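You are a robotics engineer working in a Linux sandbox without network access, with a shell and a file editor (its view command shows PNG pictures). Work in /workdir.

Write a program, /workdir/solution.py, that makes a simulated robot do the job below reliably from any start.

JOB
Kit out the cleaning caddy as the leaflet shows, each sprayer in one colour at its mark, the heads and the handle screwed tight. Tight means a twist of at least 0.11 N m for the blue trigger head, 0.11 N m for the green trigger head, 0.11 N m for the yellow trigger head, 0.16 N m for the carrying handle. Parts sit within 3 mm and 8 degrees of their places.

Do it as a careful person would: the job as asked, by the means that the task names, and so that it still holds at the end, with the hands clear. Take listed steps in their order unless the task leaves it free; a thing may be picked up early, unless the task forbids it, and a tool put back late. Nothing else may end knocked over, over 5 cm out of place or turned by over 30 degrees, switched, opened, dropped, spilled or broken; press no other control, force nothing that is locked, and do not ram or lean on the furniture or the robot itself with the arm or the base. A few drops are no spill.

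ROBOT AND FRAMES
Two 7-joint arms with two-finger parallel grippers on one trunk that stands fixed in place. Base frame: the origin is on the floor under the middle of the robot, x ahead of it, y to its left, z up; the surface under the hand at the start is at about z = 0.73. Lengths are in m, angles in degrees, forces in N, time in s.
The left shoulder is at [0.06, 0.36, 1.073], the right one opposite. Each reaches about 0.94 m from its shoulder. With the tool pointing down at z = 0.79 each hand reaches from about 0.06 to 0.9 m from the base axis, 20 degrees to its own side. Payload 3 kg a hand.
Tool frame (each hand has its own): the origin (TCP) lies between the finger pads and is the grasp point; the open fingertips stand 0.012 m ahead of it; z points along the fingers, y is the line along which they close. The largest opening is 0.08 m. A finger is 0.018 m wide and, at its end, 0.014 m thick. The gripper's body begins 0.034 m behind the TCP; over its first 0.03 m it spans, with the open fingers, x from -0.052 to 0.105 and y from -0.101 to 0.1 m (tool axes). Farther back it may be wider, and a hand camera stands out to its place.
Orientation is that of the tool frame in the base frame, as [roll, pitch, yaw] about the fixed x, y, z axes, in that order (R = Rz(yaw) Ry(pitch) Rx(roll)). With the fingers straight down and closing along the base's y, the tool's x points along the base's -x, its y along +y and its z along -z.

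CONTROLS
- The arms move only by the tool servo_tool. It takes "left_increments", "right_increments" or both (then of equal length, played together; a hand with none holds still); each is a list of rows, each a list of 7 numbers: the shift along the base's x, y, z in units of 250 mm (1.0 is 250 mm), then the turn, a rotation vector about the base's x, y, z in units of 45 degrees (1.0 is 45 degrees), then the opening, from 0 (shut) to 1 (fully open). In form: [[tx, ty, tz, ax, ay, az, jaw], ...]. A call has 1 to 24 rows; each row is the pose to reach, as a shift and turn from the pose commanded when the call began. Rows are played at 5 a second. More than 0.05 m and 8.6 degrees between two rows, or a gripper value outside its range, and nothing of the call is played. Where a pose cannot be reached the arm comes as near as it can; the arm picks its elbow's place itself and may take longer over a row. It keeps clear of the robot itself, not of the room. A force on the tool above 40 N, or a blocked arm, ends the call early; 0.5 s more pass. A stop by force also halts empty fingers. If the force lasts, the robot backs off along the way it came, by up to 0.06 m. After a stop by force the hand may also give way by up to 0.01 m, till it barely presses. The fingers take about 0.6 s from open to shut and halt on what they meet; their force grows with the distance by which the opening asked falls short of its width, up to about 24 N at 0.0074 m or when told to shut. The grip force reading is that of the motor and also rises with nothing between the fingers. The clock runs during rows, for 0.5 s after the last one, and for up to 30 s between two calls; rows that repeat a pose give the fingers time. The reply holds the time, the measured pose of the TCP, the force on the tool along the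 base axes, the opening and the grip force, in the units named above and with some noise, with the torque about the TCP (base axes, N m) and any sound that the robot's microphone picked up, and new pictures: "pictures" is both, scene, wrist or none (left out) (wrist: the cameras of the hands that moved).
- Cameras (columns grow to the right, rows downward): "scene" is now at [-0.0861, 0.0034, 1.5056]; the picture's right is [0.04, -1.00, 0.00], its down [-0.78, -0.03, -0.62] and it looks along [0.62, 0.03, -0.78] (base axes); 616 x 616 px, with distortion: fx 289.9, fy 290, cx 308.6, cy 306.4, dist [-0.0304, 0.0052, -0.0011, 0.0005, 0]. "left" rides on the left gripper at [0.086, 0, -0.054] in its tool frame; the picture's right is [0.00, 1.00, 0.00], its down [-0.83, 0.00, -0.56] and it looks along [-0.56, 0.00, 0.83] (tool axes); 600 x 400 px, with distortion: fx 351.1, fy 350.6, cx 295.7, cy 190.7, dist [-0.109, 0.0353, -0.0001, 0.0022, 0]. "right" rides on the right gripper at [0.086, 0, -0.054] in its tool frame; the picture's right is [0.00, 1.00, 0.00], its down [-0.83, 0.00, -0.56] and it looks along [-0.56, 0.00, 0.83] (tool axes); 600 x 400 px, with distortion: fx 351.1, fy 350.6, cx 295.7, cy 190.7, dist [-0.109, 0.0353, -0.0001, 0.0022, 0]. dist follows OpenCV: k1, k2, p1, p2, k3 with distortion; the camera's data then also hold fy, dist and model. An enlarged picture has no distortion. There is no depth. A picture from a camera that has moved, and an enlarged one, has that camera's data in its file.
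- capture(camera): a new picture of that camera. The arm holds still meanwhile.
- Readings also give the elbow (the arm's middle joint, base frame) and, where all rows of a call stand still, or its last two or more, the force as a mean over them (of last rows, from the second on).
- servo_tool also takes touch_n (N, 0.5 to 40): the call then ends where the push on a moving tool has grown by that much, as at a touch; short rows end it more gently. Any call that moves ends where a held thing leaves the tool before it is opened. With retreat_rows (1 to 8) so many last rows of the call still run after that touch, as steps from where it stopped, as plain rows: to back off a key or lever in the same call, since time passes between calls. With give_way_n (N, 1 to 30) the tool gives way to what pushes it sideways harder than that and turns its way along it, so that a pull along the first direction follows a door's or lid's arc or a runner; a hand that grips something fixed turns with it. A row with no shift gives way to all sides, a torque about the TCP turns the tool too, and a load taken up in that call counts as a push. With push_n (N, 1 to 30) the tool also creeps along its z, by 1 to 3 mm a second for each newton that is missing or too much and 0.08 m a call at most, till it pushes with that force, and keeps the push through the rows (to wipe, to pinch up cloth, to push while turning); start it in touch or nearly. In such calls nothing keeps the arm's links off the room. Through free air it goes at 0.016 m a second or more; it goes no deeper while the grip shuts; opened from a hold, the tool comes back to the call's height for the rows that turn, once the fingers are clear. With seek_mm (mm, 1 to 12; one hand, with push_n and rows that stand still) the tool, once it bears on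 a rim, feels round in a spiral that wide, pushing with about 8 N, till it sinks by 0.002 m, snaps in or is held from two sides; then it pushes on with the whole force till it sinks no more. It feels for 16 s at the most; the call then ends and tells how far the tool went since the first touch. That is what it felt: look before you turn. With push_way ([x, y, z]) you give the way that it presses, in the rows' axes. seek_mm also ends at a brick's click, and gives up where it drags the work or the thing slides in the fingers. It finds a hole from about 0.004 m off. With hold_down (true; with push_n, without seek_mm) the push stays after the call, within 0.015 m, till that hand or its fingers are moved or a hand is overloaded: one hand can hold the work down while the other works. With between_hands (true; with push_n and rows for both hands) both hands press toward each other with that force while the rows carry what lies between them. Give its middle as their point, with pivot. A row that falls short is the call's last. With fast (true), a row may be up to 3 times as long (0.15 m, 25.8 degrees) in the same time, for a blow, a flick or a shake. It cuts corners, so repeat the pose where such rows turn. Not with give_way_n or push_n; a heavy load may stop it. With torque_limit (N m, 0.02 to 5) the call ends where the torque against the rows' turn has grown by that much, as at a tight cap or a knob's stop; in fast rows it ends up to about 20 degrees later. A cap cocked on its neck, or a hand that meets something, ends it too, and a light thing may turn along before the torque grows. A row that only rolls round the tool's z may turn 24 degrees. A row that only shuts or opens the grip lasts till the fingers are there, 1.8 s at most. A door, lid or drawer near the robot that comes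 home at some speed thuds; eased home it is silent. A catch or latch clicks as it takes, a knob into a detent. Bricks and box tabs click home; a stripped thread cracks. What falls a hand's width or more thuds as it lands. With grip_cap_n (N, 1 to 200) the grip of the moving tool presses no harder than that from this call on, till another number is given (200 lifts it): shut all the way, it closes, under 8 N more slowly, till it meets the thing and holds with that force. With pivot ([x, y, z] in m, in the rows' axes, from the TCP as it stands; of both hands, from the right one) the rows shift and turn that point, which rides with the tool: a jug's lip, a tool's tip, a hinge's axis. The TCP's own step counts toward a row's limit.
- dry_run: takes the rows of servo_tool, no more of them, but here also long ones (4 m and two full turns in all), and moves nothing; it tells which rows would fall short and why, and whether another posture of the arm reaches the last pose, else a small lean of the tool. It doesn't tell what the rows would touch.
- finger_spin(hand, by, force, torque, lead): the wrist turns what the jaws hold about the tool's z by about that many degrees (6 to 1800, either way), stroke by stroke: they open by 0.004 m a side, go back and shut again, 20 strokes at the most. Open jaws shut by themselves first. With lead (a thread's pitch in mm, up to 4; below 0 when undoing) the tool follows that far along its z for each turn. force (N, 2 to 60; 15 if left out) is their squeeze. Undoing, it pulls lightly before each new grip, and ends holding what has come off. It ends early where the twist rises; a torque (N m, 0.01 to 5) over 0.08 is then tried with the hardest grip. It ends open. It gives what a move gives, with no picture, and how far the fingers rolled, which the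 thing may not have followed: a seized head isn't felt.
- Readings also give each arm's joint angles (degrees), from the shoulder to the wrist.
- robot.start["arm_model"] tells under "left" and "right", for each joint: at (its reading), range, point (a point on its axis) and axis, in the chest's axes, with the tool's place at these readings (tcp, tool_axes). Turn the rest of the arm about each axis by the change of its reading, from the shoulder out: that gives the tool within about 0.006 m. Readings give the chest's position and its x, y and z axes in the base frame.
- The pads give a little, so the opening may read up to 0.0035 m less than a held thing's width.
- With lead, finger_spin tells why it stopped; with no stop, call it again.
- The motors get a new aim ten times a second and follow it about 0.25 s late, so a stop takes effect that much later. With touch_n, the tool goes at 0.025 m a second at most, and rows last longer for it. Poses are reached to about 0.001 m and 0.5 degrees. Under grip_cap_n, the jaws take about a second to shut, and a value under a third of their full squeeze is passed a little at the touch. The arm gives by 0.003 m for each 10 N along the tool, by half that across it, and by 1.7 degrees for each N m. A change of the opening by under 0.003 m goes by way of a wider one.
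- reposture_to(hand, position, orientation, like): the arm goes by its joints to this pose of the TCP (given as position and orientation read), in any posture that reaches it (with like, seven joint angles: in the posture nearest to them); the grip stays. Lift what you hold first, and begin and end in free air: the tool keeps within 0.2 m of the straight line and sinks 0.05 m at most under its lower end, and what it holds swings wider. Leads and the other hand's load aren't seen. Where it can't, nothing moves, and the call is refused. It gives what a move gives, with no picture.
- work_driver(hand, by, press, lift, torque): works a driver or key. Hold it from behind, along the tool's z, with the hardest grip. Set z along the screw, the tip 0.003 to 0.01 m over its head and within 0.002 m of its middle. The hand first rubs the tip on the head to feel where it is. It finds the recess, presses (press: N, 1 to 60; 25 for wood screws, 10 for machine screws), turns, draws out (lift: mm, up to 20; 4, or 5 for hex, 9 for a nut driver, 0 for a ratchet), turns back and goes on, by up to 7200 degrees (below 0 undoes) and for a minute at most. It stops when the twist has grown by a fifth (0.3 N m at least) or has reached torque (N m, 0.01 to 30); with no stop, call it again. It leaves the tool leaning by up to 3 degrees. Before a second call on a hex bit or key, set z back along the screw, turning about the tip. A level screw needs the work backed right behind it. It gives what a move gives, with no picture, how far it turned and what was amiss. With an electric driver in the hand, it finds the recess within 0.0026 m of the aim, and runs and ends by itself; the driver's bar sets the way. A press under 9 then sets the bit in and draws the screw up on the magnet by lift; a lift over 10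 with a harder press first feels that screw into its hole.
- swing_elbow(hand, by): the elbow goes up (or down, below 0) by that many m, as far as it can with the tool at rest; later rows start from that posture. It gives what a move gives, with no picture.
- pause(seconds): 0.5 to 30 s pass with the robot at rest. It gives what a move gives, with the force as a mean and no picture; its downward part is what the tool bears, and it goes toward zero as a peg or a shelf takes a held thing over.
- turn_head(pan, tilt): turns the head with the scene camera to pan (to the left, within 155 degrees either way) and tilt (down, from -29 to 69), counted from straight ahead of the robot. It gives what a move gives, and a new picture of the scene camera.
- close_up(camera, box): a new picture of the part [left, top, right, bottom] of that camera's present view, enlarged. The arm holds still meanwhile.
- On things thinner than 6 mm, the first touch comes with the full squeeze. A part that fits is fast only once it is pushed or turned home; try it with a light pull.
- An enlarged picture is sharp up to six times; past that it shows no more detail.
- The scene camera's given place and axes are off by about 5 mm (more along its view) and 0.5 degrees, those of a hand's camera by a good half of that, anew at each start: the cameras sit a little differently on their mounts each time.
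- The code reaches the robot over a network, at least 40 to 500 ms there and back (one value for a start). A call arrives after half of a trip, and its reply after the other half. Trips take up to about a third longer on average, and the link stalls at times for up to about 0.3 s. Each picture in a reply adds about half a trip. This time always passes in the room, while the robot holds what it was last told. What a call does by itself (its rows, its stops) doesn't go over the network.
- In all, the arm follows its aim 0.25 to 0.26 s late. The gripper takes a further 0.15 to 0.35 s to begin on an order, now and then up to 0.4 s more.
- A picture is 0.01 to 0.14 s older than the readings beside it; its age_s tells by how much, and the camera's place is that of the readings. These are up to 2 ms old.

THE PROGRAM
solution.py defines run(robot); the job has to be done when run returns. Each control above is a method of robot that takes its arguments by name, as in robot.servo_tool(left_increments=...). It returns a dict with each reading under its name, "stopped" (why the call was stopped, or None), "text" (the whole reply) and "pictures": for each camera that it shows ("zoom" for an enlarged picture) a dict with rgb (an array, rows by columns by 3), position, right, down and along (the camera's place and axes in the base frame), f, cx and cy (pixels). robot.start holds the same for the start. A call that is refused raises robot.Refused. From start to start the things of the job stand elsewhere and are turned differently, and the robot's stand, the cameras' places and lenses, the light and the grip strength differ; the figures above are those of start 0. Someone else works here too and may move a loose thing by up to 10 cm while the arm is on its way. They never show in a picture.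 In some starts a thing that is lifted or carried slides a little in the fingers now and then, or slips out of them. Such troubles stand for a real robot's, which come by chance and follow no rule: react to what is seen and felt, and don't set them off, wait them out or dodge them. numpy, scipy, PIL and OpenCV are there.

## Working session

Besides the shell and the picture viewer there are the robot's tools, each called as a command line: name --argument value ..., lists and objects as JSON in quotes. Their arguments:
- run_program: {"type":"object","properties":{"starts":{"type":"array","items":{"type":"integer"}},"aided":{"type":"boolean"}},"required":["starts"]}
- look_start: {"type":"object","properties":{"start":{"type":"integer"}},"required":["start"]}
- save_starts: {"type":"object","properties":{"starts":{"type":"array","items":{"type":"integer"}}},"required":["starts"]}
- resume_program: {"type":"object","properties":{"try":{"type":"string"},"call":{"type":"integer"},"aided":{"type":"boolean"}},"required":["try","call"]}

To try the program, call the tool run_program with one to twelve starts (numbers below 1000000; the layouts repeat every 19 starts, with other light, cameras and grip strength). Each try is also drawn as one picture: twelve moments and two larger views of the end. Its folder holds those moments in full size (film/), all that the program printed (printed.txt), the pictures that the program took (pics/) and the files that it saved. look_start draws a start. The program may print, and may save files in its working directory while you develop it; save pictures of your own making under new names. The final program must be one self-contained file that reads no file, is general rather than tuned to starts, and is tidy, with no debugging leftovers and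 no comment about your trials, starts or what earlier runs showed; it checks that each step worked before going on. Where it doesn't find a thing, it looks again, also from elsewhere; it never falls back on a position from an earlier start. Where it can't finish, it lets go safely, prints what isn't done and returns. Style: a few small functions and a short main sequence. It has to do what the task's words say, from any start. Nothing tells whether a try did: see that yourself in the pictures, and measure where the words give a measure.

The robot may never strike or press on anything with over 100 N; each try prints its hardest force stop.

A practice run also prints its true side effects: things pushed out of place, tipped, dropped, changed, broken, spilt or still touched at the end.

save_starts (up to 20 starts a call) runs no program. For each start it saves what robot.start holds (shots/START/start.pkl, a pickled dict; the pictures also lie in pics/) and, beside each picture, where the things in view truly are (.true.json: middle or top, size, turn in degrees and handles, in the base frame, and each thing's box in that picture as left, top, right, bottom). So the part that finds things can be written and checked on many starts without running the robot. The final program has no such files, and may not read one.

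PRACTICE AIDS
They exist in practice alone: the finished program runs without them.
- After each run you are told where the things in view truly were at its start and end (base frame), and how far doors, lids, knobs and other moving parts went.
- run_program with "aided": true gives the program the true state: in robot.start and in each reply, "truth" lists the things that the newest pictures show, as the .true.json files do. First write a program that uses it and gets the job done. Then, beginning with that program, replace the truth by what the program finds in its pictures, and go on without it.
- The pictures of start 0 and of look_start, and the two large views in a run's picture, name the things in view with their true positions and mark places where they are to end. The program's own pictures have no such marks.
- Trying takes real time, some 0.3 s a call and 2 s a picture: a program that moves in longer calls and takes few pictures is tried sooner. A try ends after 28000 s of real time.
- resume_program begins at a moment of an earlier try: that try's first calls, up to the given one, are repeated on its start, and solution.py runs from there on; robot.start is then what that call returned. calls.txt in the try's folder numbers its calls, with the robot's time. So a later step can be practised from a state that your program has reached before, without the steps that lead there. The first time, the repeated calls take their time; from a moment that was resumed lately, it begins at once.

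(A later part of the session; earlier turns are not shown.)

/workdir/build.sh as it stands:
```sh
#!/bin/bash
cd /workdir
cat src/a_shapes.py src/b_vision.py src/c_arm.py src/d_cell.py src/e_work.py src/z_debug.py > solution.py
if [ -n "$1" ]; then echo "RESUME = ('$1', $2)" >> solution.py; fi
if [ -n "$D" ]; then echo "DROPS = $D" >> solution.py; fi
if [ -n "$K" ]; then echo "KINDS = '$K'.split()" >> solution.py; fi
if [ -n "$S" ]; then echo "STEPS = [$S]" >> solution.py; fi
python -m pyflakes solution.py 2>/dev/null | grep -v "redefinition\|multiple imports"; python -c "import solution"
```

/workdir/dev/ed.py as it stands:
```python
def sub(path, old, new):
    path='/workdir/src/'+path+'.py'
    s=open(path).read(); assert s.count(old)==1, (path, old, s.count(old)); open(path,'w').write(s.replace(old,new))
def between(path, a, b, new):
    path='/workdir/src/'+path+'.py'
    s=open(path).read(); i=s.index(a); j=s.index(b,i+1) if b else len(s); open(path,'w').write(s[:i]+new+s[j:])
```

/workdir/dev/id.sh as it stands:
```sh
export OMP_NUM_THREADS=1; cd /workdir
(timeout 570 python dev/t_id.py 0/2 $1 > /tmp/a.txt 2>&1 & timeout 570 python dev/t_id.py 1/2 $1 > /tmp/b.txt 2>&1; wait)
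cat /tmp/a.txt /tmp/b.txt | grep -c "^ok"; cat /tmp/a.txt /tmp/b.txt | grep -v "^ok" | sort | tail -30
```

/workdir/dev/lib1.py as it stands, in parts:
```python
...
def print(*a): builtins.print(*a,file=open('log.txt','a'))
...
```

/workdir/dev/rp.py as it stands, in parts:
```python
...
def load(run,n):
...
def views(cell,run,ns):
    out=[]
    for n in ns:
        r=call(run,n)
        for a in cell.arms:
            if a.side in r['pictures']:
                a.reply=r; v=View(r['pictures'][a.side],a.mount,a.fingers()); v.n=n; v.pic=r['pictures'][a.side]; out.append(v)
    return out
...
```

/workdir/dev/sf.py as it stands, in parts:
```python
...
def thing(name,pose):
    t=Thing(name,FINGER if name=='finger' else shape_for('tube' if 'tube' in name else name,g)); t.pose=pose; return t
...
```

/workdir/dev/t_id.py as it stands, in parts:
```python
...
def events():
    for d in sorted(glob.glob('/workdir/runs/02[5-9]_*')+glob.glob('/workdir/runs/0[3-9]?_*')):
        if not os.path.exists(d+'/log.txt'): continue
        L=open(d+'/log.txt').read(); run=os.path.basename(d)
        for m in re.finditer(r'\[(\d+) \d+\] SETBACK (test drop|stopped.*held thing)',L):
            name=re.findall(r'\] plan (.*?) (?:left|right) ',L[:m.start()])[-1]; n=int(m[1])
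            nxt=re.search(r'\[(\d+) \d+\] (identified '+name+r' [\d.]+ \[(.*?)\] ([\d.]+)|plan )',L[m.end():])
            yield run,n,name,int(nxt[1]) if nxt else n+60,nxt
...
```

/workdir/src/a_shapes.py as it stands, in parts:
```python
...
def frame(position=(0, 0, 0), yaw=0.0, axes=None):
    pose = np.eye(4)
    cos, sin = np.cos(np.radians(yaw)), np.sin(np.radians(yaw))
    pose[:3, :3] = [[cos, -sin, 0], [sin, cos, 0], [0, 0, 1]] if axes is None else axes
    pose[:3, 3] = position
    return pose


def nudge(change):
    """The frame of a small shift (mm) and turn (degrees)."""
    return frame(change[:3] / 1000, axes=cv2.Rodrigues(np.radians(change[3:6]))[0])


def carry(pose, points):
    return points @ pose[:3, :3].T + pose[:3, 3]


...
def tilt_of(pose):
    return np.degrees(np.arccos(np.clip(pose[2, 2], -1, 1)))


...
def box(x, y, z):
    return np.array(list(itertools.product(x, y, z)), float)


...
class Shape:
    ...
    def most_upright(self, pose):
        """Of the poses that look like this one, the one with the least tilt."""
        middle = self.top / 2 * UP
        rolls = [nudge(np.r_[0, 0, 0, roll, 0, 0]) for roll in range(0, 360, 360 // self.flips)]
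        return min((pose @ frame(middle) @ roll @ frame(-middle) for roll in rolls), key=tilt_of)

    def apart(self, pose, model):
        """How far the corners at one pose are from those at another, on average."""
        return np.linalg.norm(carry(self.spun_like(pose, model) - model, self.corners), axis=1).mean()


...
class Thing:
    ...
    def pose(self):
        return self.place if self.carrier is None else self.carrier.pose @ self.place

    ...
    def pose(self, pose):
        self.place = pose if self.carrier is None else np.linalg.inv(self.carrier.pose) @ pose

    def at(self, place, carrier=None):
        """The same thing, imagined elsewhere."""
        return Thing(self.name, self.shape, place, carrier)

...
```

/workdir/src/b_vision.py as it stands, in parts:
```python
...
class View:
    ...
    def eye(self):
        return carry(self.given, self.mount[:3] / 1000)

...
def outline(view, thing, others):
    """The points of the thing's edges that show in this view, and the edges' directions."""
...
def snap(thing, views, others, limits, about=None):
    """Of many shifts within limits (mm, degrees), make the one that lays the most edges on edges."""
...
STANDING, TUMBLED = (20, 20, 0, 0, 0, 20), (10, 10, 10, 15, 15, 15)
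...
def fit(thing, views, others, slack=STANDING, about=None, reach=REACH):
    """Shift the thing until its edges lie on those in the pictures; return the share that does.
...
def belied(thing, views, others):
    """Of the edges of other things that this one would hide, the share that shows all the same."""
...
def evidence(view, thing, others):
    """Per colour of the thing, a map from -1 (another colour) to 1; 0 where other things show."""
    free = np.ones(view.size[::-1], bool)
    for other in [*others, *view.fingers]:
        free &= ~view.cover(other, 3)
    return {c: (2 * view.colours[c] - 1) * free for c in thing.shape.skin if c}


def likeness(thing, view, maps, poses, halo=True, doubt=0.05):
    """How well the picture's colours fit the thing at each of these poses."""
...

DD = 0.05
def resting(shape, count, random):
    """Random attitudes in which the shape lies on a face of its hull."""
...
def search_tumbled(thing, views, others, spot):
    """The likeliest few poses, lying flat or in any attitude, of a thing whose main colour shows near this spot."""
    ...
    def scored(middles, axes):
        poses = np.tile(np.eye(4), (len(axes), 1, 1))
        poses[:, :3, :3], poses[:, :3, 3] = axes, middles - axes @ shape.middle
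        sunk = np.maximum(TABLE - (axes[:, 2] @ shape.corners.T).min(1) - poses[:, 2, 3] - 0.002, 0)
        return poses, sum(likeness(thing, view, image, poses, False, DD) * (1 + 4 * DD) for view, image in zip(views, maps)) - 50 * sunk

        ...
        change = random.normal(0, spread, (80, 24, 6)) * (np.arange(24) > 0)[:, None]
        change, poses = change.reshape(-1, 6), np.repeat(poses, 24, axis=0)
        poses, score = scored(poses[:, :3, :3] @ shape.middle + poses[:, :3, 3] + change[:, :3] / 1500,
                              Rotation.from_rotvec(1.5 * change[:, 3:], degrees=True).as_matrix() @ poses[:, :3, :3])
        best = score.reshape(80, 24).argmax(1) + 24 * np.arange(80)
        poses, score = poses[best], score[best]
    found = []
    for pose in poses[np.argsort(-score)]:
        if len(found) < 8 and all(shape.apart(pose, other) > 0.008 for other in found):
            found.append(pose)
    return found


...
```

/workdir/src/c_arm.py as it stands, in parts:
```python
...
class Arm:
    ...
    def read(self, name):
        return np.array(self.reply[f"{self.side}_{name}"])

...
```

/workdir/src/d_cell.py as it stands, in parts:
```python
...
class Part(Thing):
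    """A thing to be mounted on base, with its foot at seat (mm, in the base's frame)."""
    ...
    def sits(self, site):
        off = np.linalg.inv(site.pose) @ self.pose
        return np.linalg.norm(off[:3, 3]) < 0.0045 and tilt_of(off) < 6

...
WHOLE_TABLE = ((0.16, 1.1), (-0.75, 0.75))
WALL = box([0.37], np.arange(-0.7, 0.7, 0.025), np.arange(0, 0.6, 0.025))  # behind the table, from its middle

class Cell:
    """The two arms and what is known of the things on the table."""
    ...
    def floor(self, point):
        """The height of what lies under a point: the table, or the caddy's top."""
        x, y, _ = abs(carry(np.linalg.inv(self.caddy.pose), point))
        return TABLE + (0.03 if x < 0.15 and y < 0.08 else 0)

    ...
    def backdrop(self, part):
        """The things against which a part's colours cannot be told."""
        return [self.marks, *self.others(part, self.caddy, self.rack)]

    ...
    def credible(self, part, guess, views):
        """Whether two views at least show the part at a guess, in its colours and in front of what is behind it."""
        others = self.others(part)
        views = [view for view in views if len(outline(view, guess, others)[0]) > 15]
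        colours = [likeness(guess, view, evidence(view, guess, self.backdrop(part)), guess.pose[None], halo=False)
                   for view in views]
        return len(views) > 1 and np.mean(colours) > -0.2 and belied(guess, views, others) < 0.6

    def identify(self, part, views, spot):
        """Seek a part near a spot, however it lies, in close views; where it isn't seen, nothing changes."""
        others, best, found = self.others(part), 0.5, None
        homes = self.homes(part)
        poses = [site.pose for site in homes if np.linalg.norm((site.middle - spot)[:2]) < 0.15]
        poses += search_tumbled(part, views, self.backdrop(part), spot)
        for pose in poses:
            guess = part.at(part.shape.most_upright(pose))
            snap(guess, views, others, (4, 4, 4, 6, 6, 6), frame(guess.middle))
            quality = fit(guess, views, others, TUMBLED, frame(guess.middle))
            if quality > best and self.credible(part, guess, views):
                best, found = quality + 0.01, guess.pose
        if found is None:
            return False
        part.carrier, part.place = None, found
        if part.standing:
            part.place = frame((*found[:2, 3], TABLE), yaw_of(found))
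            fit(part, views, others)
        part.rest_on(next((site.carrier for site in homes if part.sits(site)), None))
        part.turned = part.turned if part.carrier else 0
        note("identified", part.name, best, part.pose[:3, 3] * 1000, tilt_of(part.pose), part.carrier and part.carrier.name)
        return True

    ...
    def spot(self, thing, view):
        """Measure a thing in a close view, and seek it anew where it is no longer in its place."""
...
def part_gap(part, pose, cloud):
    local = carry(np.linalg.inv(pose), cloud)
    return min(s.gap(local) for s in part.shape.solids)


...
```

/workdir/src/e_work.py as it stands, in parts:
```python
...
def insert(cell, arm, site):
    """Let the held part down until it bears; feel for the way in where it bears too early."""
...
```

View /workdir/dev/a.png

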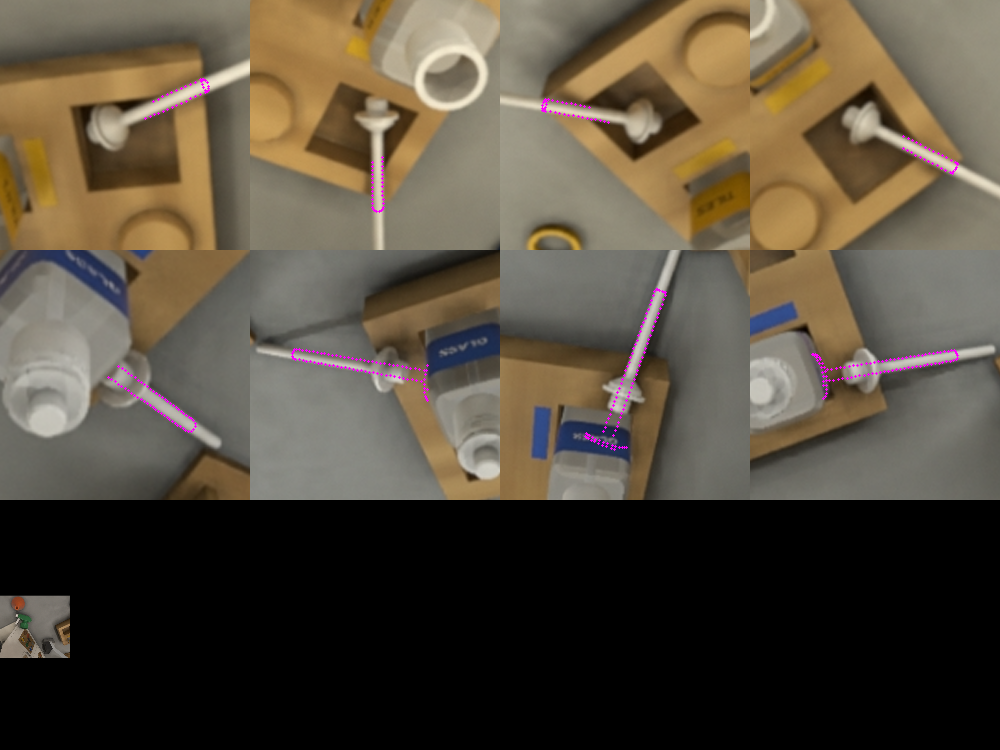

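```bash
cd /workdir; cat > dev/e1.py <<'E'
import sys; sys.path.insert(0,'dev')
from ed import *
C='d_cell'; W='e_work'
s=open('src/d_cell.py').read()
a=s.index('    def identify(self'); b=s.index('        if part.standing:\n            part.place = frame((*found')
s=s[:a]+'''    def judge(self, part, views, pose):
        """The part fitted to the views from this pose on, with how well and how much of it they bear out."""
        guess, others = part.at(part.shape.most_upright(pose)), self.others(part)
        snap(guess, views, others, (4, 4, 4, 6, 6, 6), frame(guess.middle))
        quality = fit(guess, views, others, TUMBLED, frame(guess.middle))
        return Guess(quality * sum(len(outline(view, guess, others)[0]) for view in views) ** 0.3, quality, guess)

    def identify(self, part, views, spot):
        """Seek a part near a spot, however it lies, in close views; where it isn't seen, nothing changes."""
        homes, middle = self.homes(part), frame(part.shape.middle)
        poses = [site.pose for site in homes if np.linalg.norm((site.middle - spot)[:2]) < 0.15]
        guesses = [self.judge(part, views, pose) for pose in poses + search_tumbled(part, views, self.backdrop(part), spot)]
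        for change in VARIATIONS if guesses else ():
            best = max(guesses, key=lambda guess: guess.merit).thing
            guesses.append(self.judge(part, views, best.pose @ middle @ nudge(change) @ np.linalg.inv(middle)))
        found = next((guess.thing.pose for guess in sorted(guesses, key=lambda guess: -guess.merit)
                      if guess.quality > 0.5 and self.credible(part, guess.thing, views)), None)
        if found is None:
            return False
        part.carrier, part.place, others = None, found, self.others(part)
'''+s[b:]
s=s.replace('part.name, best, part.pose','part.name, max(g.quality for g in guesses), part.pose')
s=s.replace('''WALL = box(''','''Guess = namedtuple("Guess", "merit quality thing")
VARIATIONS = np.vstack([way * np.diag([0, 0, size, *[1.3 * size] * 3])[2:] for size in (24, 12) for way in (1, -1)])
WALL = box(''')
open('src/d_cell.py','w').write(s)
sub('b_vision','DD = 0.05\n','')
sub('b_vision','sum(likeness(thing, view, image, poses, False, DD) * (1 + 4 * DD) for view, image in zip(views, maps)) - 50 * sunk','sum(likeness(thing, view, image, poses, False, 1) for view, image in zip(views, maps)) - 10 * sunk')
sub('b_vision','if len(found) < 8 and all(','if len(found) < 12 and all(')
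E
python dev/e1.py && ./build.sh; time OFF="np.array([-0.02,0.015])" bash dev/id.sh
```

```text
59
real	3m31.785s
user	6m49.009s
sys	0m3.980s
```

```bash
cd /workdir; cat dev/t_false.py | cut -c1-220; OFF="np.array([0.015,-0.025])" bash dev/id.sh
```

```text
import os,re,glob,sys; sys.path.insert(0,'/workdir/dev')
from rp import *
def belied(part, views, others):
    shown=[np.zeros(8)]
    for view in views:
        for thing in others:
            if np.linalg.norm(thing.middle-part.middle)<thing.shape.radius+0.12:
                points, along = outline(view, thing, [t for t in others if t is not thing])
                hidden = part.hides(view.eye, points) if len(points) else []
                if np.any(hidden): shown.append(nearest_edges(view, points[hidden], along[hidden], 1.5)[2])
    s=np.concatenate(shown); return s.mean(), len(s)-8
def colour(cell,p,g,V):
    return np.mean([likeness(g,v,evidence(v,g,cell.backdrop(p)),g.pose[None],halo=False)[0] for v in V])
for run in sys.argv[1:]:
    L=open(f'/workdir/runs/{run}/log.txt').read(); F=[]
    with open(f'/workdir/runs/{run}/fits.pkl','rb') as f:
        while True:
            try: F.append(pickle.load(f))
            except EOFError: break
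    seen={}
    for m in re.finditer(r'\[(\d+) \d+\] identified (.*?) 0\.\d+ \[',L):
        n,name=int(m[1]),m[2]; seen[name]=seen.get(name,0)+1
        if seen[name]>2 and not (run.endswith('303') and n==199): continue
        cell=load(run,n-1); p=cell.by[name]; fs=[f for f in F if f['n']==n and f['name']==name and tuple(f['slack'])==TUMBLED]
        V=views(cell,run,[c for c,_,_ in fs[0]['views']]); others=cell.others(p); out=[]
        best=max(fs,key=lambda f:f['q'])
        for tag,f in [('best',best)]+[('home',f) for f in fs[:3] if any(s.ground.place is not None and np.linalg.norm((f['start']-s.pose)[:3,3])<0.02 for s in (p.entry,p.seat,*p.spares))][:2]:
            g=p.at(f['end']); b=belied(g,V,others); out.append(f"{tag} q{f['q']:.2f} t{tilt_of(g.pose):.0f} col{colour(cell,p,g,V):.2f} bel{b[0]:.2f}/{b[1]}")
        print(run[9:],n,name[-12:],' | '.join(out),flush=True)
58
NOT 8333 174 handle 88 h35 6s
```

```bash
cd /workdir; cat > dev/t_fp.py <<'E'
import os,re,sys; sys.path.insert(0,'/workdir/dev')
from t_id import *
i,N=map(int,sys.argv[1].split('/')); out=[]
for run,n,name,end,m in list(events())[i::N]:
    cell=load(run,n); p=cell.by[name]; last=p.middle
    V=views(cell,run,[k for k in range(n+1,min(end,n+12)+1) if os.path.exists(f'/workdir/runs/{run}/call{k:04d}.pkl')])
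    V=[v for v in V if v.eye[2]<1.12 and v.eye[2]>0.9][:4]; spot=np.mean([v.eye+0.25*v.given[:3,2] for v in V],0); spot[2]=cell.floor(spot)+0.02
    if not cell.identify(p,V,spot): p.place=None
    for nm in ('pumice','dip tube of the yellow bottle','handle','brush'):
        q=cell.by[nm]
        if q is p or q.place is None or q.carrier and q.ground is cell.caddy: continue
        was=q.carrier,q.place; a=q.pose; ok=cell.identify(q,V,spot)
        out.append('.' if not ok else 'o' if q.shape.apart(q.pose,a)<0.01 else f'[{run[2:]} {n} {nm[:8]} t{tilt_of(q.pose):.0f} {q.middle} {q.carrier and q.carrier.name}]'); q.carrier,q.place=was
        print(out[-1],end='',flush=True)
E
export OMP_NUM_THREADS=1; (timeout 570 python dev/t_fp.py 0/3 > /tmp/a.txt 2>&1 & timeout 570 python dev/t_fp.py 1/3 > /tmp/b.txt 2>&1; wait); cat /tmp/a.txt; echo; cat /tmp/b.txt
```

```text
.........[5_start304 125 pumice t87 [0.63 0.09 0.78] None]....o...........o...[7_start320 69 dip tube t23 [ 0.67 -0.15  0.81] None].......[7_start322 96 dip tube t4 [ 0.49 -0.18  0.79] None]...[7_start323 83 dip tube t16 [ 0.64 -0.09  0.79] None]...o.........o..
......[5_start301 58 brush t91 [0.51 0.   0.74] None]...[5_start302 106 brush t132 [0.4  0.04 0.73] None]....................[7_start320 106 pumice t80 [ 0.66 -0.15  0.78] None]............o..........o..[8_start335 95 pumice t29 [0.72 0.08 0.75] None]...
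```

```bash
cd /workdir; cat > /tmp/p.py <<'E'
_c=Cell.credible
def credible(self,part,guess,views):
    ok=_c(self,part,guess,views)
    if ok:
        others=self.others(part); V=[v for v in views if len(outline(v,guess,others)[0])>15]
        col=np.mean([likeness(guess,v,evidence(v,guess,self.backdrop(part)),guess.pose[None],halo=False) for v in V])
        g=guess.at(guess.pose); q=fit(g,views,others,(0.01,)*6,reach=(0.8,))
        home=any(Part.sits(guess,s) for s in self.homes(part))
        pts=carry(guess.pose,part.shape.cloud); ov=max(0,*[-part_gap(o,o.pose,pts) for o in self.others(part,self.caddy,self.rack)])
        print(f'<{part.name.split()[-1] if "tube" not in part.name else "tube"} q{q:.2f} c{col:.2f} b{belied(guess,V,others):.2f} o{ov*1000:.0f}{"H" if home else ""}>',end='')
    return ok
Cell.credible=credible
E
export OMP_NUM_THREADS=1 PATCH=/tmp/p.py; (timeout 570 python dev/t_fp.py 0/3 > /tmp/a.txt 2>&1 & timeout 570 python dev/t_fp.py 1/3 > /tmp/b.txt 2>&1; wait); echo FALSE; cat /tmp/a.txt /tmp/b.txt | grep -oE "<[^<]*>\[" | tr '\n' ' '; echo; echo TRUE;  cat /tmp/a.txt /tmp/b.txt | grep -oE "<[^<]*>[^[]" | sed 's/.$//' | sort -t' ' -k3 | head -22 | tr '\n' ' '; echo; cat /tmp/a.txt /tmp/b.txt | grep -oE "<[^<]*>[^[]" | sed 's/.$//' | sort -t' ' -k2 | head -6 | tr '\n' ' '
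```

```text
FALSE
<pumice q0.64 c0.00 b0.56 o12>[ <tube q0.49 c-0.00 b0.50 o14>[ <tube q0.55 c0.00 b0.47 o20>[ <tube q0.62 c-0.03 b0.11 o14>[ <brush q0.67 c-0.20 b0.00 o0>[ <brush q0.93 c-0.20 b0.57 o20>[ <pumice q1.00 c0.00 b0.00 o11>[ <pumice q0.83 c-0.08 b0.58 o21>[ 
TRUE
<tube q0.85 c-0.04 b0.00 o0H> <tube q0.81 c-0.05 b0.20 o0H> <tube q0.81 c-0.16 b0.00 o0H> <ring q0.49 c0.00 b0.43 o8> <tube q0.85 c0.11 b0.00 o0H> <tube q0.85 c0.14 b0.01 o0H> <tube q0.89 c0.15 b0.03 o0H> <tube q0.87 c0.15 b0.12 o0H> <tube q0.85 c0.16 b0.16 o0H> <head q0.73 c0.24 b0.23 o0> <tube q0.87 c0.25 b0.04 o0H> <head q0.79 c0.37 b0.00 o0> <bottle q0.75 c0.49 b0.24 o0> <tube q0.85 c0.51 b0.17 o0> <tube q0.80 c0.51 b0.32 o0> <tube q0.83 c0.53 b0.40 o0> <tube q0.87 c0.56 b0.58 o0> <head q0.85 c0.57 b0.00 o0> <bottle q0.71 c0.57 b0.12 o0> <brush q0.74 c0.57 b0.32 o0> <tube q0.82 c0.59 b0.15 o0> <tube q0.87 c0.59 b0.53 o0> 
<ring q0.49 c0.00 b0.43 o8> <pumice q0.62 c0.77 b0.00 o0> <brush q0.70 c0.60 b0.36 o0> <bottle q0.71 c0.57 b0.12 o0> <head q0.73 c0.24 b0.23 o0> <tube q0.73 c0.62 b0.19 o0> 
```

```bash
cd /workdir; ls; wc src/*; cat build.sh; ls dev; ls runs 2>/dev/null | tail -20
```

```text
build.sh
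dev
pics
runs
shots
solution.py
src
src_old1
src_old2
src_old3
start0
   337   1667  13578 src/a_shapes.py
   354   2333  18548 src/b_vision.py
   228   1391  11634 src/c_arm.py
   410   2817  23041 src/d_cell.py
   561   3310  27116 src/e_work.py
   106    803   6745 src/z_debug.py
  1996  12321 100662 total
#!/bin/bash
cd /workdir
cat src/a_shapes.py src/b_vision.py src/c_arm.py src/d_cell.py src/e_work.py src/z_debug.py > solution.py
if [ -n "$1" ]; then echo "RESUME = ('$1', $2)" >> solution.py; fi
if [ -n "$D" ]; then echo "DROPS = $D" >> solution.py; fi
if [ -n "$K" ]; then echo "KINDS = '$K'.split()" >> solution.py; fi
if [ -n "$S" ]; then echo "STEPS = [$S]" >> solution.py; fi
python -m pyflakes solution.py 2>/dev/null | grep -v "redefinition\|multiple imports"; python -c "import solution"
a.png
a1.png
a2.png
a3.png
a4.png
b.png
ba.py
both.sh
calL0.npy
case_021_start104_81.pkl
case_021_start105_72.pkl
case_021_start108_101.pkl
case_021_start108_39.pkl
case_021_start111_31.pkl
cls.py
e1.py
e2.py
e3.py
e4.py
e5.py
e6.py
e7.py
ed.py
extra.pkl
extra1.pkl
extra2.pkl
fk.py
id.sh
lg.sh
lib0.py
lib1.py
m0.png
m1.png
m1.py
m2.png
m2.py
mode_collect.py
mode_orbit.py
mont.py
mv.py
o1.txt
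o2.txt
o3.txt
orb.py
plan.sh
r1.py
r2.py
r3.py
r4.py
r5.py
refine.py
rp.py
sf.py
sheet.py
t1.py
t_br.py
t_br2.py
t_case.py
t_false.py
t_find.py
t_fp.py
t_gauge.py
t_id.py
t_inhand.py
t_lag.py
t_npts.py
t_npts2.py
t_p2.py
t_plan.py
t_rest.py
t_s.py
t_search.py
t_survey.py
t_tab.py
t_tab2.py
t_v.py
top.py
tr.py
tv.py
tv2.py
vis0.py
x.py
025_start300
025_start301
025_start302
025_start303
025_start304
025_start305
026_start310
026_start311
026_start312
026_start313
027_start320
027_start321
027_start322
027_start323
028_start330
028_start331
028_start332
028_start333
028_start334
028_start335
```

```bash
cd /workdir; cat src/d_cell.py
```

```text
# ---------------------------------------------------------------- the work place

class Hold(namedtuple("Hold", "point width way short back skew")):
    """Grasp point and width (m), the part's axis along which the fingers close (None: across a round piece),
    how far (m) short of its seat they have to let the part go, how far (m) they stay back from the point,
    and how far (degrees) the part has to swing round as they close."""

    @property
    def opening(self):
        skew = np.radians(abs(self.skew))
        return min((self.width + 0.018 * np.sin(skew)) / np.cos(skew) + 0.016, 0.08)


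# Degrees and m until it is tight, and the twist (N m) to apply.
Thread = namedtuple("Thread", "turn travel twist")
# The holds to mount it with, further ones for a fallen part, the tilt from which it rights itself
# (None: it cannot stand), how far (m) it slides in or on, and its thread.
Kind = namedtuple("Kind", "holds more_holds steady depth thread", defaults=[None])


def hold_at(height, width, way=None, x=0, short=0, back=0):
    return Hold(np.array([x, 0, height]) / 1000, width / 1000, way, short / 1000, back / 1000, 0)


BOTTLE = Kind([hold_at(93, 26.5)], [hold_at(55, 44, 0), hold_at(55, 44, 1)], 14, 0.022)
RING = Kind([hold_at(14.5, 36)], [], 30, 0.026)
TUBE = Kind([hold_at(105.5, 11), hold_at(91, 24.5, short=18)],
            [*[hold_at(z, 6) for z in (70, 45, 20)], hold_at(94, 1, 2, back=19.5)], None, 0.09)
HEAD = Kind([hold_at(43.5, 19.5, 1)], [hold_at(44, 67, 0, x=-9), hold_at(10, 33), hold_at(44, 19.5, 1, x=-15)],
            12, 0.014, Thread(735, 0.005, 0.2))
HANDLE = Kind([hold_at(145, 17, 1)], [hold_at(112, 13), hold_at(70, 13)], 0, 0.012, Thread(1438, 0.005, 0.225))
BRUSH = Kind([hold_at(51, 30)], [hold_at(26, 45)], 20, 0.022)
PUMICE = Kind([hold_at(35.5, 34, 1), hold_at(35.5, 59, 0)], [hold_at(22, 34, 1, x) for x in (-18, 0, 18)], 14, 0.022)
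FUNNEL = Kind([hold_at(51, 11)], [hold_at(8, 49)], 24, 0.008)
RACK = Kind([hold_at(103, 43, 1)], [], 0, 0)


class Part(Thing):
    """A thing to be mounted on base, with its foot at seat (mm, in the base's frame)."""

    def __init__(self, name, shape, kind, base=None, seat=(0, 0, 0)):
        super().__init__(name, shape)
        self.kind, self.thread = kind, kind.thread
        self.seat = self.entry = self.at(frame(np.array(seat) / 1000), base)
        if self.thread:
            self.entry = self.at(self.seat.place @ frame(self.thread.travel * UP, self.thread.turn), base)
        self.spares, self.turned, self.hold = [], 0, None

    def sits(self, site):
        off = np.linalg.inv(site.pose) @ self.pose
        return np.linalg.norm(off[:3, 3]) < 0.0045 and tilt_of(off) < 6

    def alike(self, site):
        """The site, and the same after each turn that makes no difference."""
        return [self.at(site.place @ frame(yaw=yaw), site.carrier) for yaw in range(0, 360, self.shape.period or 15)]

    def squared(self, pose, hold, closing):
        """The pose that fingers closing along this line bring the part to."""
        way = across(closing, pose[:3, 2]) if hold.way is None else pose[:3, hold.way]
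        return swung(pose, carry(pose, hold.point), way * np.sign(way @ closing), closing)

    def wind(self, turn):
        """Note that the part has gone this far down its thread."""
        self.turned += turn
        left = self.thread.travel * max(1 - self.turned / self.thread.turn, 0)
        self.place = self.seat.place @ frame(left * UP, yaw_of(self.place) - turn)

    def lift(self, site):
        """How far the part has to rise straight up from a site to come free."""
        return 0.024 if site.carrier is None else self.kind.depth + 0.006


WHOLE_TABLE = ((0.16, 1.1), (-0.75, 0.75))
Guess = namedtuple("Guess", "merit quality thing")
VARIATIONS = np.vstack([way * np.diag([0, 0, size, *[1.3 * size] * 3])[2:] for size in (24, 12) for way in (1, -1)])
WALL = box([0.37], np.arange(-0.7, 0.7, 0.025), np.arange(0, 0.6, 0.025))  # behind the table, from its middle


class Cell:
    """The two arms and what is known of the things on the table."""

    def __init__(self, robot):
        self.robot, self.arms = robot, [Arm(robot, "left"), Arm(robot, "right")]
        self.leaflet, self.rack = Thing("leaflet", leaflet_shape()), Part("rack", rack_shape(), RACK)
        self.caddy = caddy = Thing("caddy", caddy_shape())
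        self.marks = Thing("marks", Shape(*MARKS), frame(), caddy)
        bottles = [Part(f"{c} bottle", bottle_shape(c), BOTTLE, caddy, (*SOCKETS[c], 8)) for c in COLOURS]
        pairs = list(zip(COLOURS, bottles))
        rings = [Part(f"{c} neck ring", ring_shape(c), RING, b, (0, 0, 78)) for c, b in pairs]
        self.tubes = [Part(f"dip tube of the {c} bottle", tube_shape(), TUBE, b, (0, 0, 14)) for c, b in pairs]
        heads = [Part(f"{c} trigger head", head_shape(c), HEAD, b, (0, 0, 90)) for c, b in pairs]
        handle = Part("handle", handle_shape(), HANDLE, caddy, (*STUD, 30))
        brush = Part("brush", brush_shape(), BRUSH, caddy, (*BRUSH_POCKET, 8))
        pumice = Part("pumice", pumice_shape(), PUMICE, caddy, (*PUMICE_POCKET, 8))
        funnel = Part("funnel", funnel_shape(), FUNNEL, caddy, (*BOSS, 30))
        self.steps = [bottles, rings, list(self.tubes), heads, [handle], [brush, pumice, funnel]]
        self.loose = [self.leaflet, caddy, self.rack, handle, *heads, *bottles, funnel, brush, *rings, pumice]
        for tube in self.tubes:
            tube.spares = [tube.at(frame((x, 0, 0.016)), self.rack) for x in (-0.05, 0, 0.05)]
        self.missing = []
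        self.table = Thing("table", table_shape())
        self.trunk = np.vstack([lathe(*[(0.11, z) for z in np.arange(0.74, 1.2, 0.02)], at=arm.shoulder)
                                for arm in self.arms])

    def others(self, *leave_out):
        return [t for t in self.loose + self.tubes if t.place is not None and t not in leave_out]

    def cloud(self, *leave_out):
        """Points on all that the hands have to keep clear of."""
        wall = [] if self.table.place is None else [carry(self.table.pose, WALL)]
        return np.vstack([self.trunk, *wall, *[carry(t.pose, t.shape.cloud) for t in self.others(*leave_out)]])

    def inland(self, points):
        """How far these points lie within the table's edges."""
        return (self.table.shape.corners.max(0) - abs(carry(np.linalg.inv(self.table.pose), points)))[..., :2].min(-1)

    def overlap(self, part, pose):
        """How far the part at a pose would reach into other things."""
        points = carry(pose, part.shape.cloud)
        return max(0, *[-part_gap(other, other.pose, points) for other in self.others(part)])

    def floor(self, point):
        """The height of what lies under a point: the table, or the caddy's top."""
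        x, y, _ = abs(carry(np.linalg.inv(self.caddy.pose), point))
        return TABLE + (0.03 if x < 0.15 and y < 0.08 else 0)

    # ------------------------------------------------------------ getting about

    def route(self, arm, goal):
        """Waypoints to the goal: up and away, across at a clear height, and down again."""
        cloud, held = self.cloud(arm.held), arm.held
        hang = np.linalg.norm(carry(held.place, held.shape.corners), axis=1).max() if held else 0.015

        def room(aims):
            for start, end in zip(aims, aims[1:]):
                count = np.ceil(max(np.linalg.norm((end - start)[:3]) / 0.025, abs(end - start)[3:].max() / 12))
                for aim in np.linspace(start, end, int(count) + 1)[1:]:
                    yield arm.gaps(aim, arm.read("opening") if held else arm.opening, cloud).min()
                    yield part_gap(held, tool_frame(aim) @ held.place, cloud) - 0.01 if held else 1

        def best_back(aim):
            return max((0, 0.05, 0.1, 0.15) if abs(aim[4]) > 3 else [0],
                       key=lambda back: min([0.02, *room(way_up(aim, back, TABLE + 0.2 + hang)[:3])]) - back / 100)

        backs = best_back(arm.aim), best_back(goal)
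        for height in np.arange(TABLE + 0.125 + hang, 1.2, 0.02):
            up, down = way_up(arm.aim, backs[0], height), way_up(goal, backs[1], height)[::-1]
            if all(gap > 0.02 for gap in room(up[2:] + down[:2])):
                break
        return up + down

    def travel(self, arm, goal, *first, look=False):
        """Take the arm to the goal by way of first, with the other arm out of the way."""
        for other in self.arms:
            if other is not arm:
                self.park(other)
        here = arm.aim
        arm.aim = first[-1] if first else here
        waypoints, arm.aim = self.route(arm, goal), here
        if stopped := arm.move(*first, *waypoints, look=look):
            if arm.grips() or not arm.held:
                arm.barred.append(goal)
            raise Trouble(stopped)

    def park(self, arm):
        """Put the arm out to its side, clear of the other one and of the scene camera's view."""
        aim = np.array([0.48, 0.52 * arm.outwards, 1.1, -60 * arm.outwards, 0])
        if np.linalg.norm((arm.aim - aim)[:3]) > 0.02:
            arm.move(*self.route(arm, aim))

    def glance(self, arm, aim):
        arm.opening = arm.opening if arm.held else 0.08
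        self.travel(arm, aim, look=True)
        return arm.view()

    def vantage(self, arm, spot, distance, turn, lean):
        """The nearest aim, in reach and clear of all things, from which the camera looks at the spot: none or one."""
        cloud, yaw = self.cloud(arm.held), arm.bearing(spot) - turn * arm.outwards
        aims = [sighting(spot, distance + further, yaw, lean) for further in np.arange(0, 0.2, 0.02)]
        return [aim for aim in aims if arm.posture(aim)[1] < np.inf and not arm.avoids(aim)
                and arm.gaps(aim, 0.08, cloud).min() > 0.03][:1]

    def surround(self, spot):
        """Close views of a spot from four sides, as far as an arm reaches them."""
        ways = (-80, 0), (-20, 28), (40, 0), (160, 0), (-130, 10), (100, 10), (-45, -15), (0, -15), (30, 45)
        options = [[(arm, aim) for way in ways for aim in self.vantage(arm, spot, 0.25, *way)][:4]
                   for arm in sorted(self.arms, key=lambda arm: (bool(arm.held), -spot[1] * arm.outwards))]
        chosen = max(options, key=lambda option: min(len(option), 3))
        return [self.glance(*option) for option in sorted(chosen, key=lambda option: option[1][3] * option[0].outwards)]

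    # ------------------------------------------------------------ the first look

    def calibrate(self, arm, views):
        """Find how the hand's camera sits on its mount, from pictures of the caddy taken all round it."""
        middle = carry(self.caddy.pose, 0.03 * UP)
        for way in ((0.31, 85, 0), (0.29, 0, 20), (0.31, -85, 0)):
            views += [self.glance(arm, aim) for aim in self.vantage(arm, middle, *way)]
        others, slack = self.others(self.caddy), (10, 10, 0, 0, 0, 2, 3, 3, 3, 0.4, 0.4, 0.4, 0.3)
        snap(self.caddy, views[-3:], others, (20, 20, 0, 0, 0, 3))
        if fit(self.caddy, views, others, slack, reach=(8, 6, 4, 3, 2, 1.5, 1, 1)) < 0.65:
            raise Trouble("the caddy is not seen clearly")
        arm.mount = views[0].mount

    def overview(self):
        """Two enlarged pictures of the table from the scene camera."""
        whole, views = View(self.robot.start["pictures"]["scene"]), []
        for arm in self.arms:
            self.park(arm)
        hands = [finger for arm in self.arms for finger in arm.fingers()]
        for y in ((-0.12, 0.62), (-0.62, 0.12)):
            pixels = whole.pixels(np.vstack([box([0.22], y, [TABLE]), box([1.05], y, [TABLE + 0.28])]))
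            limits = np.clip([pixels.min(0), pixels.max(0)], 0, whole.size - 1).astype(int)
            reply = self.robot.close_up(camera="scene", box=limits.ravel().tolist())
            views.append(View(reply["pictures"]["zoom"], fingers=hands))
        return views

    def align(self, scene):
        """Find how the scene camera sits on its mount, from where it shows the caddy."""
        seen = self.caddy.at(self.caddy.pose)
        snap(seen, scene, [], (30, 30, 0, 0, 0, 2))
        shift = 1000 * (self.caddy.pose - seen.pose)[:3, 3] @ scene[0].given[:3, :3]
        for view in scene:
            view.mount = view.mount + np.r_[shift / 2, np.degrees([-shift[1], shift[0]]) / 2000, 0, 0]
        fit(self.caddy, scene, [], (0, 0, 0, 0, 0, 0, 4, 4, 6, 0.4, 0.4, 0.5, 0), reach=(10, 8, 6, 4, 3))

    def survey(self):
        """Look over the table with all three cameras, calibrate them, and find every thing."""
        seen = {arm: [self.glance(arm, aim) for aim in lookouts(arm)[:3]] for arm in self.arms}
        scene = self.overview()
        views = scene + [view for arm in self.arms for view in seen[arm]]
        if not self.recognise(self.caddy, views, reach=(10, 7, 5)):
            self.find(self.caddy)
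        self.align(scene)
        if not self.recognise(self.leaflet, scene, reach=(10, 7, 5)):
            self.find(self.leaflet)
        self.table.place = frame((*self.leaflet.pose[:2, 3] - (0.18, 0), TABLE))
        snap(self.table, scene, self.others(), (110, 120, 0, 0, 0, 3))
        if fit(self.table, views, self.others(), reach=(20, 12, 8)) < 0.4:
            raise Trouble("the table's edges are not seen clearly")
        for arm in self.arms[::-1]:
            self.calibrate(arm, seen[arm])
            views += seen[arm][3:]
        self.align(scene)
        fit(self.leaflet, views, [self.caddy], reach=(8, 6, 4, 3))
        self.missing = [thing for thing in self.loose[2:] if not self.recognise(thing, views)]
        if self.rack in self.missing:
            self.find(self.rack)
        for tube, hole in zip(self.tubes, self.tubes[0].spares):
            tube.carrier, tube.place = self.rack, hole.place

    # ------------------------------------------------------------ finding things

    def recognise(self, thing, views, area=WHOLE_TABLE, reach=(6, 5, 3, 2), others=None):
        """Seek a thing standing on the table in these views; where it isn't seen, nothing changes."""
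        others = others or self.others(thing)
        found, best = search(thing, views, others, area), 0.3
        for score, pose in found:
            if score > max(0.3, 0.6 * found[0][0]) and best < 0.75:
                guess = thing.at(pose)
                wide = min(max(8, 300 * thing.shape.radius), 35)
                snap(guess, views, others, (wide, wide, 0, 0, 0, thing.shape.leeway))
                quality = fit(guess, views, others, reach=reach)
                if quality > best:
                    thing.carrier, thing.place, best = None, guess.pose, quality + 0.03
        return best > 0.3

    def backdrop(self, part):
        """The things against which a part's colours cannot be told."""
        return [self.marks, *self.others(part, self.caddy, self.rack)]

    def homes(self, part):
        """The vacant sites that are made for the part."""
        sites = [site for site in (part.entry, part.seat, *part.spares) if site.ground.place is not None]
        twins = [other for other in self.others(part) if other in self.tubes and part in self.tubes]
        return [site for site in sites if not any(twin.sits(site) for twin in twins)]

    def credible(self, part, guess, views):
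        """Whether two views at least show the part at a guess, in its colours and in front of what is behind it."""
        others = self.others(part)
        views = [view for view in views if len(outline(view, guess, others)[0]) > 15]
        colours = [likeness(guess, view, evidence(view, guess, self.backdrop(part)), guess.pose[None], halo=False)
                   for view in views]
        return len(views) > 1 and np.mean(colours) > -0.2 and belied(guess, views, others) < 0.6

    def judge(self, part, views, pose):
        """The part fitted to the views from this pose on, with how well and how much of it they bear out."""
        guess, others = part.at(part.shape.most_upright(pose)), self.others(part)
        snap(guess, views, others, (4, 4, 4, 6, 6, 6), frame(guess.middle))
        quality = fit(guess, views, others, TUMBLED, frame(guess.middle))
        return Guess(quality * sum(len(outline(view, guess, others)[0]) for view in views) ** 0.3, quality, guess)

    def identify(self, part, views, spot):
        """Seek a part near a spot, however it lies, in close views; where it isn't seen, nothing changes."""
        homes, middle = self.homes(part), frame(part.shape.middle)
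        poses = [site.pose for site in homes if np.linalg.norm((site.middle - spot)[:2]) < 0.15]
        guesses = [self.judge(part, views, pose) for pose in poses + search_tumbled(part, views, self.backdrop(part), spot)]
        for change in VARIATIONS if guesses else ():
            best = max(guesses, key=lambda guess: guess.merit).thing
            guesses.append(self.judge(part, views, best.pose @ middle @ nudge(change) @ np.linalg.inv(middle)))
        found = next((guess.thing.pose for guess in sorted(guesses, key=lambda guess: -guess.merit)
                      if guess.quality > 0.5 and self.credible(part, guess.thing, views)), None)
        if found is None:
            return False
        part.carrier, part.place, others = None, found, self.others(part)
        if part.standing:
            part.place = frame((*found[:2, 3], TABLE), yaw_of(found))
            fit(part, views, others)
        part.rest_on(next((site.carrier for site in homes if part.sits(site)), None))
        part.turned = part.turned if part.carrier else 0
        note("identified", part.name, max(g.quality for g in guesses), part.pose[:3, 3] * 1000, tilt_of(part.pose), part.carrier and part.carrier.name)
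        return True

    def likeliest_spot(self, part, views, tried):
        """Where the part's colour stands out most in these views, away from the spots already tried."""
        spots = box(*[np.arange(*span, 0.008) for span in WHOLE_TABLE], TABLE + np.array([0.012, 0.04, 0.07]))
        spots = spots[self.inland(spots) > 0]
        maps = [evidence(view, part, self.backdrop(part)) for view in views]
        score = prominence(part, views, maps, spots[:, None])[:, 0]
        if tried:
            distance = cdist(spots[:, :2], np.array(tried)[:, :2])
            score *= (distance.min(1) > 0.04) / (1 + distance[:, 0] / 0.3)
        return spots[score.argmax()] if score.max() > 0.12 else None

    def find(self, thing):
        """Look for a thing from one place after another, beginning where it was last seen."""
        posts, views, tried, spot = [(arm, aim) for arm in self.arms for aim in lookouts(arm)], [], [], None
        may_fall = thing not in (self.caddy, self.leaflet, self.rack)
        if thing.place is not None:
            last = thing.middle
            posts.sort(key=lambda post: np.linalg.norm(carry(tool_frame(post[1]), CAMERA + 0.48 * SIGHT) - last))
            if may_fall:
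                spot = last if thing.carrier else np.r_[last[:2], self.floor(last) + 0.02]
        while posts:
            if spot is not None and len(tried) < 2 + len(views) // 6:
                close = self.surround(spot)
                views += close
                tried.append(spot)
                if self.identify(thing, close, spot):
                    break
            else:
                views.append(self.glance(*posts.pop(0)))
                if not may_fall and self.recognise(thing, views):
                    break
            spot = self.likeliest_spot(thing, views, tried) if may_fall and len(views) > 1 else None
        else:
            raise Impasse(f"the {thing.name} is nowhere to be seen")
        self.missing = [other for other in self.missing if other is not thing]
        for view in views:
            self.look_around(view, thing.middle, thing)

    def spot(self, thing, view):
        """Measure a thing in a close view, and seek it anew where it is no longer in its place."""
        before, others = thing.place, self.others(thing)
        if thing.carrier:
            quality = measure(thing, view, others, (3, 3, 2, 2, 2, 5), (5, 5, 4, 0, 0, 10), doubt=0.4)
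        elif thing.standing:
            quality = measure(thing, view, others, STANDING, (14, 14, 0, 0, 0, thing.shape.leeway))
        else:
            quality = measure(thing, view, others, STANDING, (8, 8, 0, 0, 0, 10), frame(thing.middle), doubt=0.5)
        if quality < 0.6 and self.shows(thing, view) < -0.1:
            quality = 0
        if quality < 0.6 and thing.standing:
            rival = thing.at(before)
            if self.recognise(rival, [view], before[:2, 3:] + [-0.15, 0.15], others=others):
                if (better := fit(rival, [view], others)) > max(quality + 0.07, 0.45):
                    thing.place, quality = rival.place, better
        thing.place = thing.shape.spun_like(thing.place, before) if quality >= 0.35 else before
        return quality >= 0.35

    def confirm(self, thing, view, within):
        """Measure a thing, if it is in view, that has to be within this distance of where it was believed to be."""
        before = thing.pose
        if len(outline(view, thing, self.others(thing))[0]) < 20:
            return
        if not self.spot(thing, view):
            self.missing.append(thing)
            raise Trouble(f"the {thing.name} is gone from its place")
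        if thing.shape.apart(thing.pose, before) > within:
            raise Trouble(f"the {thing.name} has moved")

    def look_around(self, view, spot, *leave_out):
        """Make sure that the things near a spot are still where they were."""
        for thing in self.others(self.leaflet, *leave_out):
            if not thing.carrier and np.linalg.norm((thing.middle - spot)[:2]) < 0.25 and self.shows(thing, view) < -0.3:
                self.confirm(thing, view, 0.01)

    def shows(self, thing, view):
        """From -1 to 1: how well the colours in the view bear out that the thing is in its place."""
        maps = evidence(view, thing, [t for t in self.others(thing) if t is not thing.carrier])
        maps = {colour: image for colour, image in maps.items() if colour not in ("white", "pale")}
        return likeness(thing, view, maps, thing.pose[None], halo=False)[0] if maps else 1


def lookouts(arm):
    """Aims from which the hand's camera sees a good part of the table."""
    spots = [(0.42, 0.26, 0, 24), (0.74, 0.26, 0, 6), (0.5, 0.33, -60, 0), (0.4, 0.05, -50, 10), (0.4, 0.42, 50, 10),
             (0.68, 0.1, -80, 10), (0.68, 0.4, 70, 10), (0.3, 0.2, 0, 40)]
    return [sighting(np.array([x, y * arm.outwards, TABLE]), 0.48, yaw * arm.outwards, lean) for x, y, yaw, lean in spots]


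def part_gap(part, pose, cloud):
    local = carry(np.linalg.inv(pose), cloud)
    return min(s.gap(local) for s in part.shape.solids)


def nearby(cloud, point):
    """The part of the cloud that a hand at this point, or its forearm, may come near."""
    return cloud[np.linalg.norm((cloud - point)[:, :2], axis=1) < np.where(cloud[:, 2] > TABLE + 0.04, 0.5, 0.3)]
```

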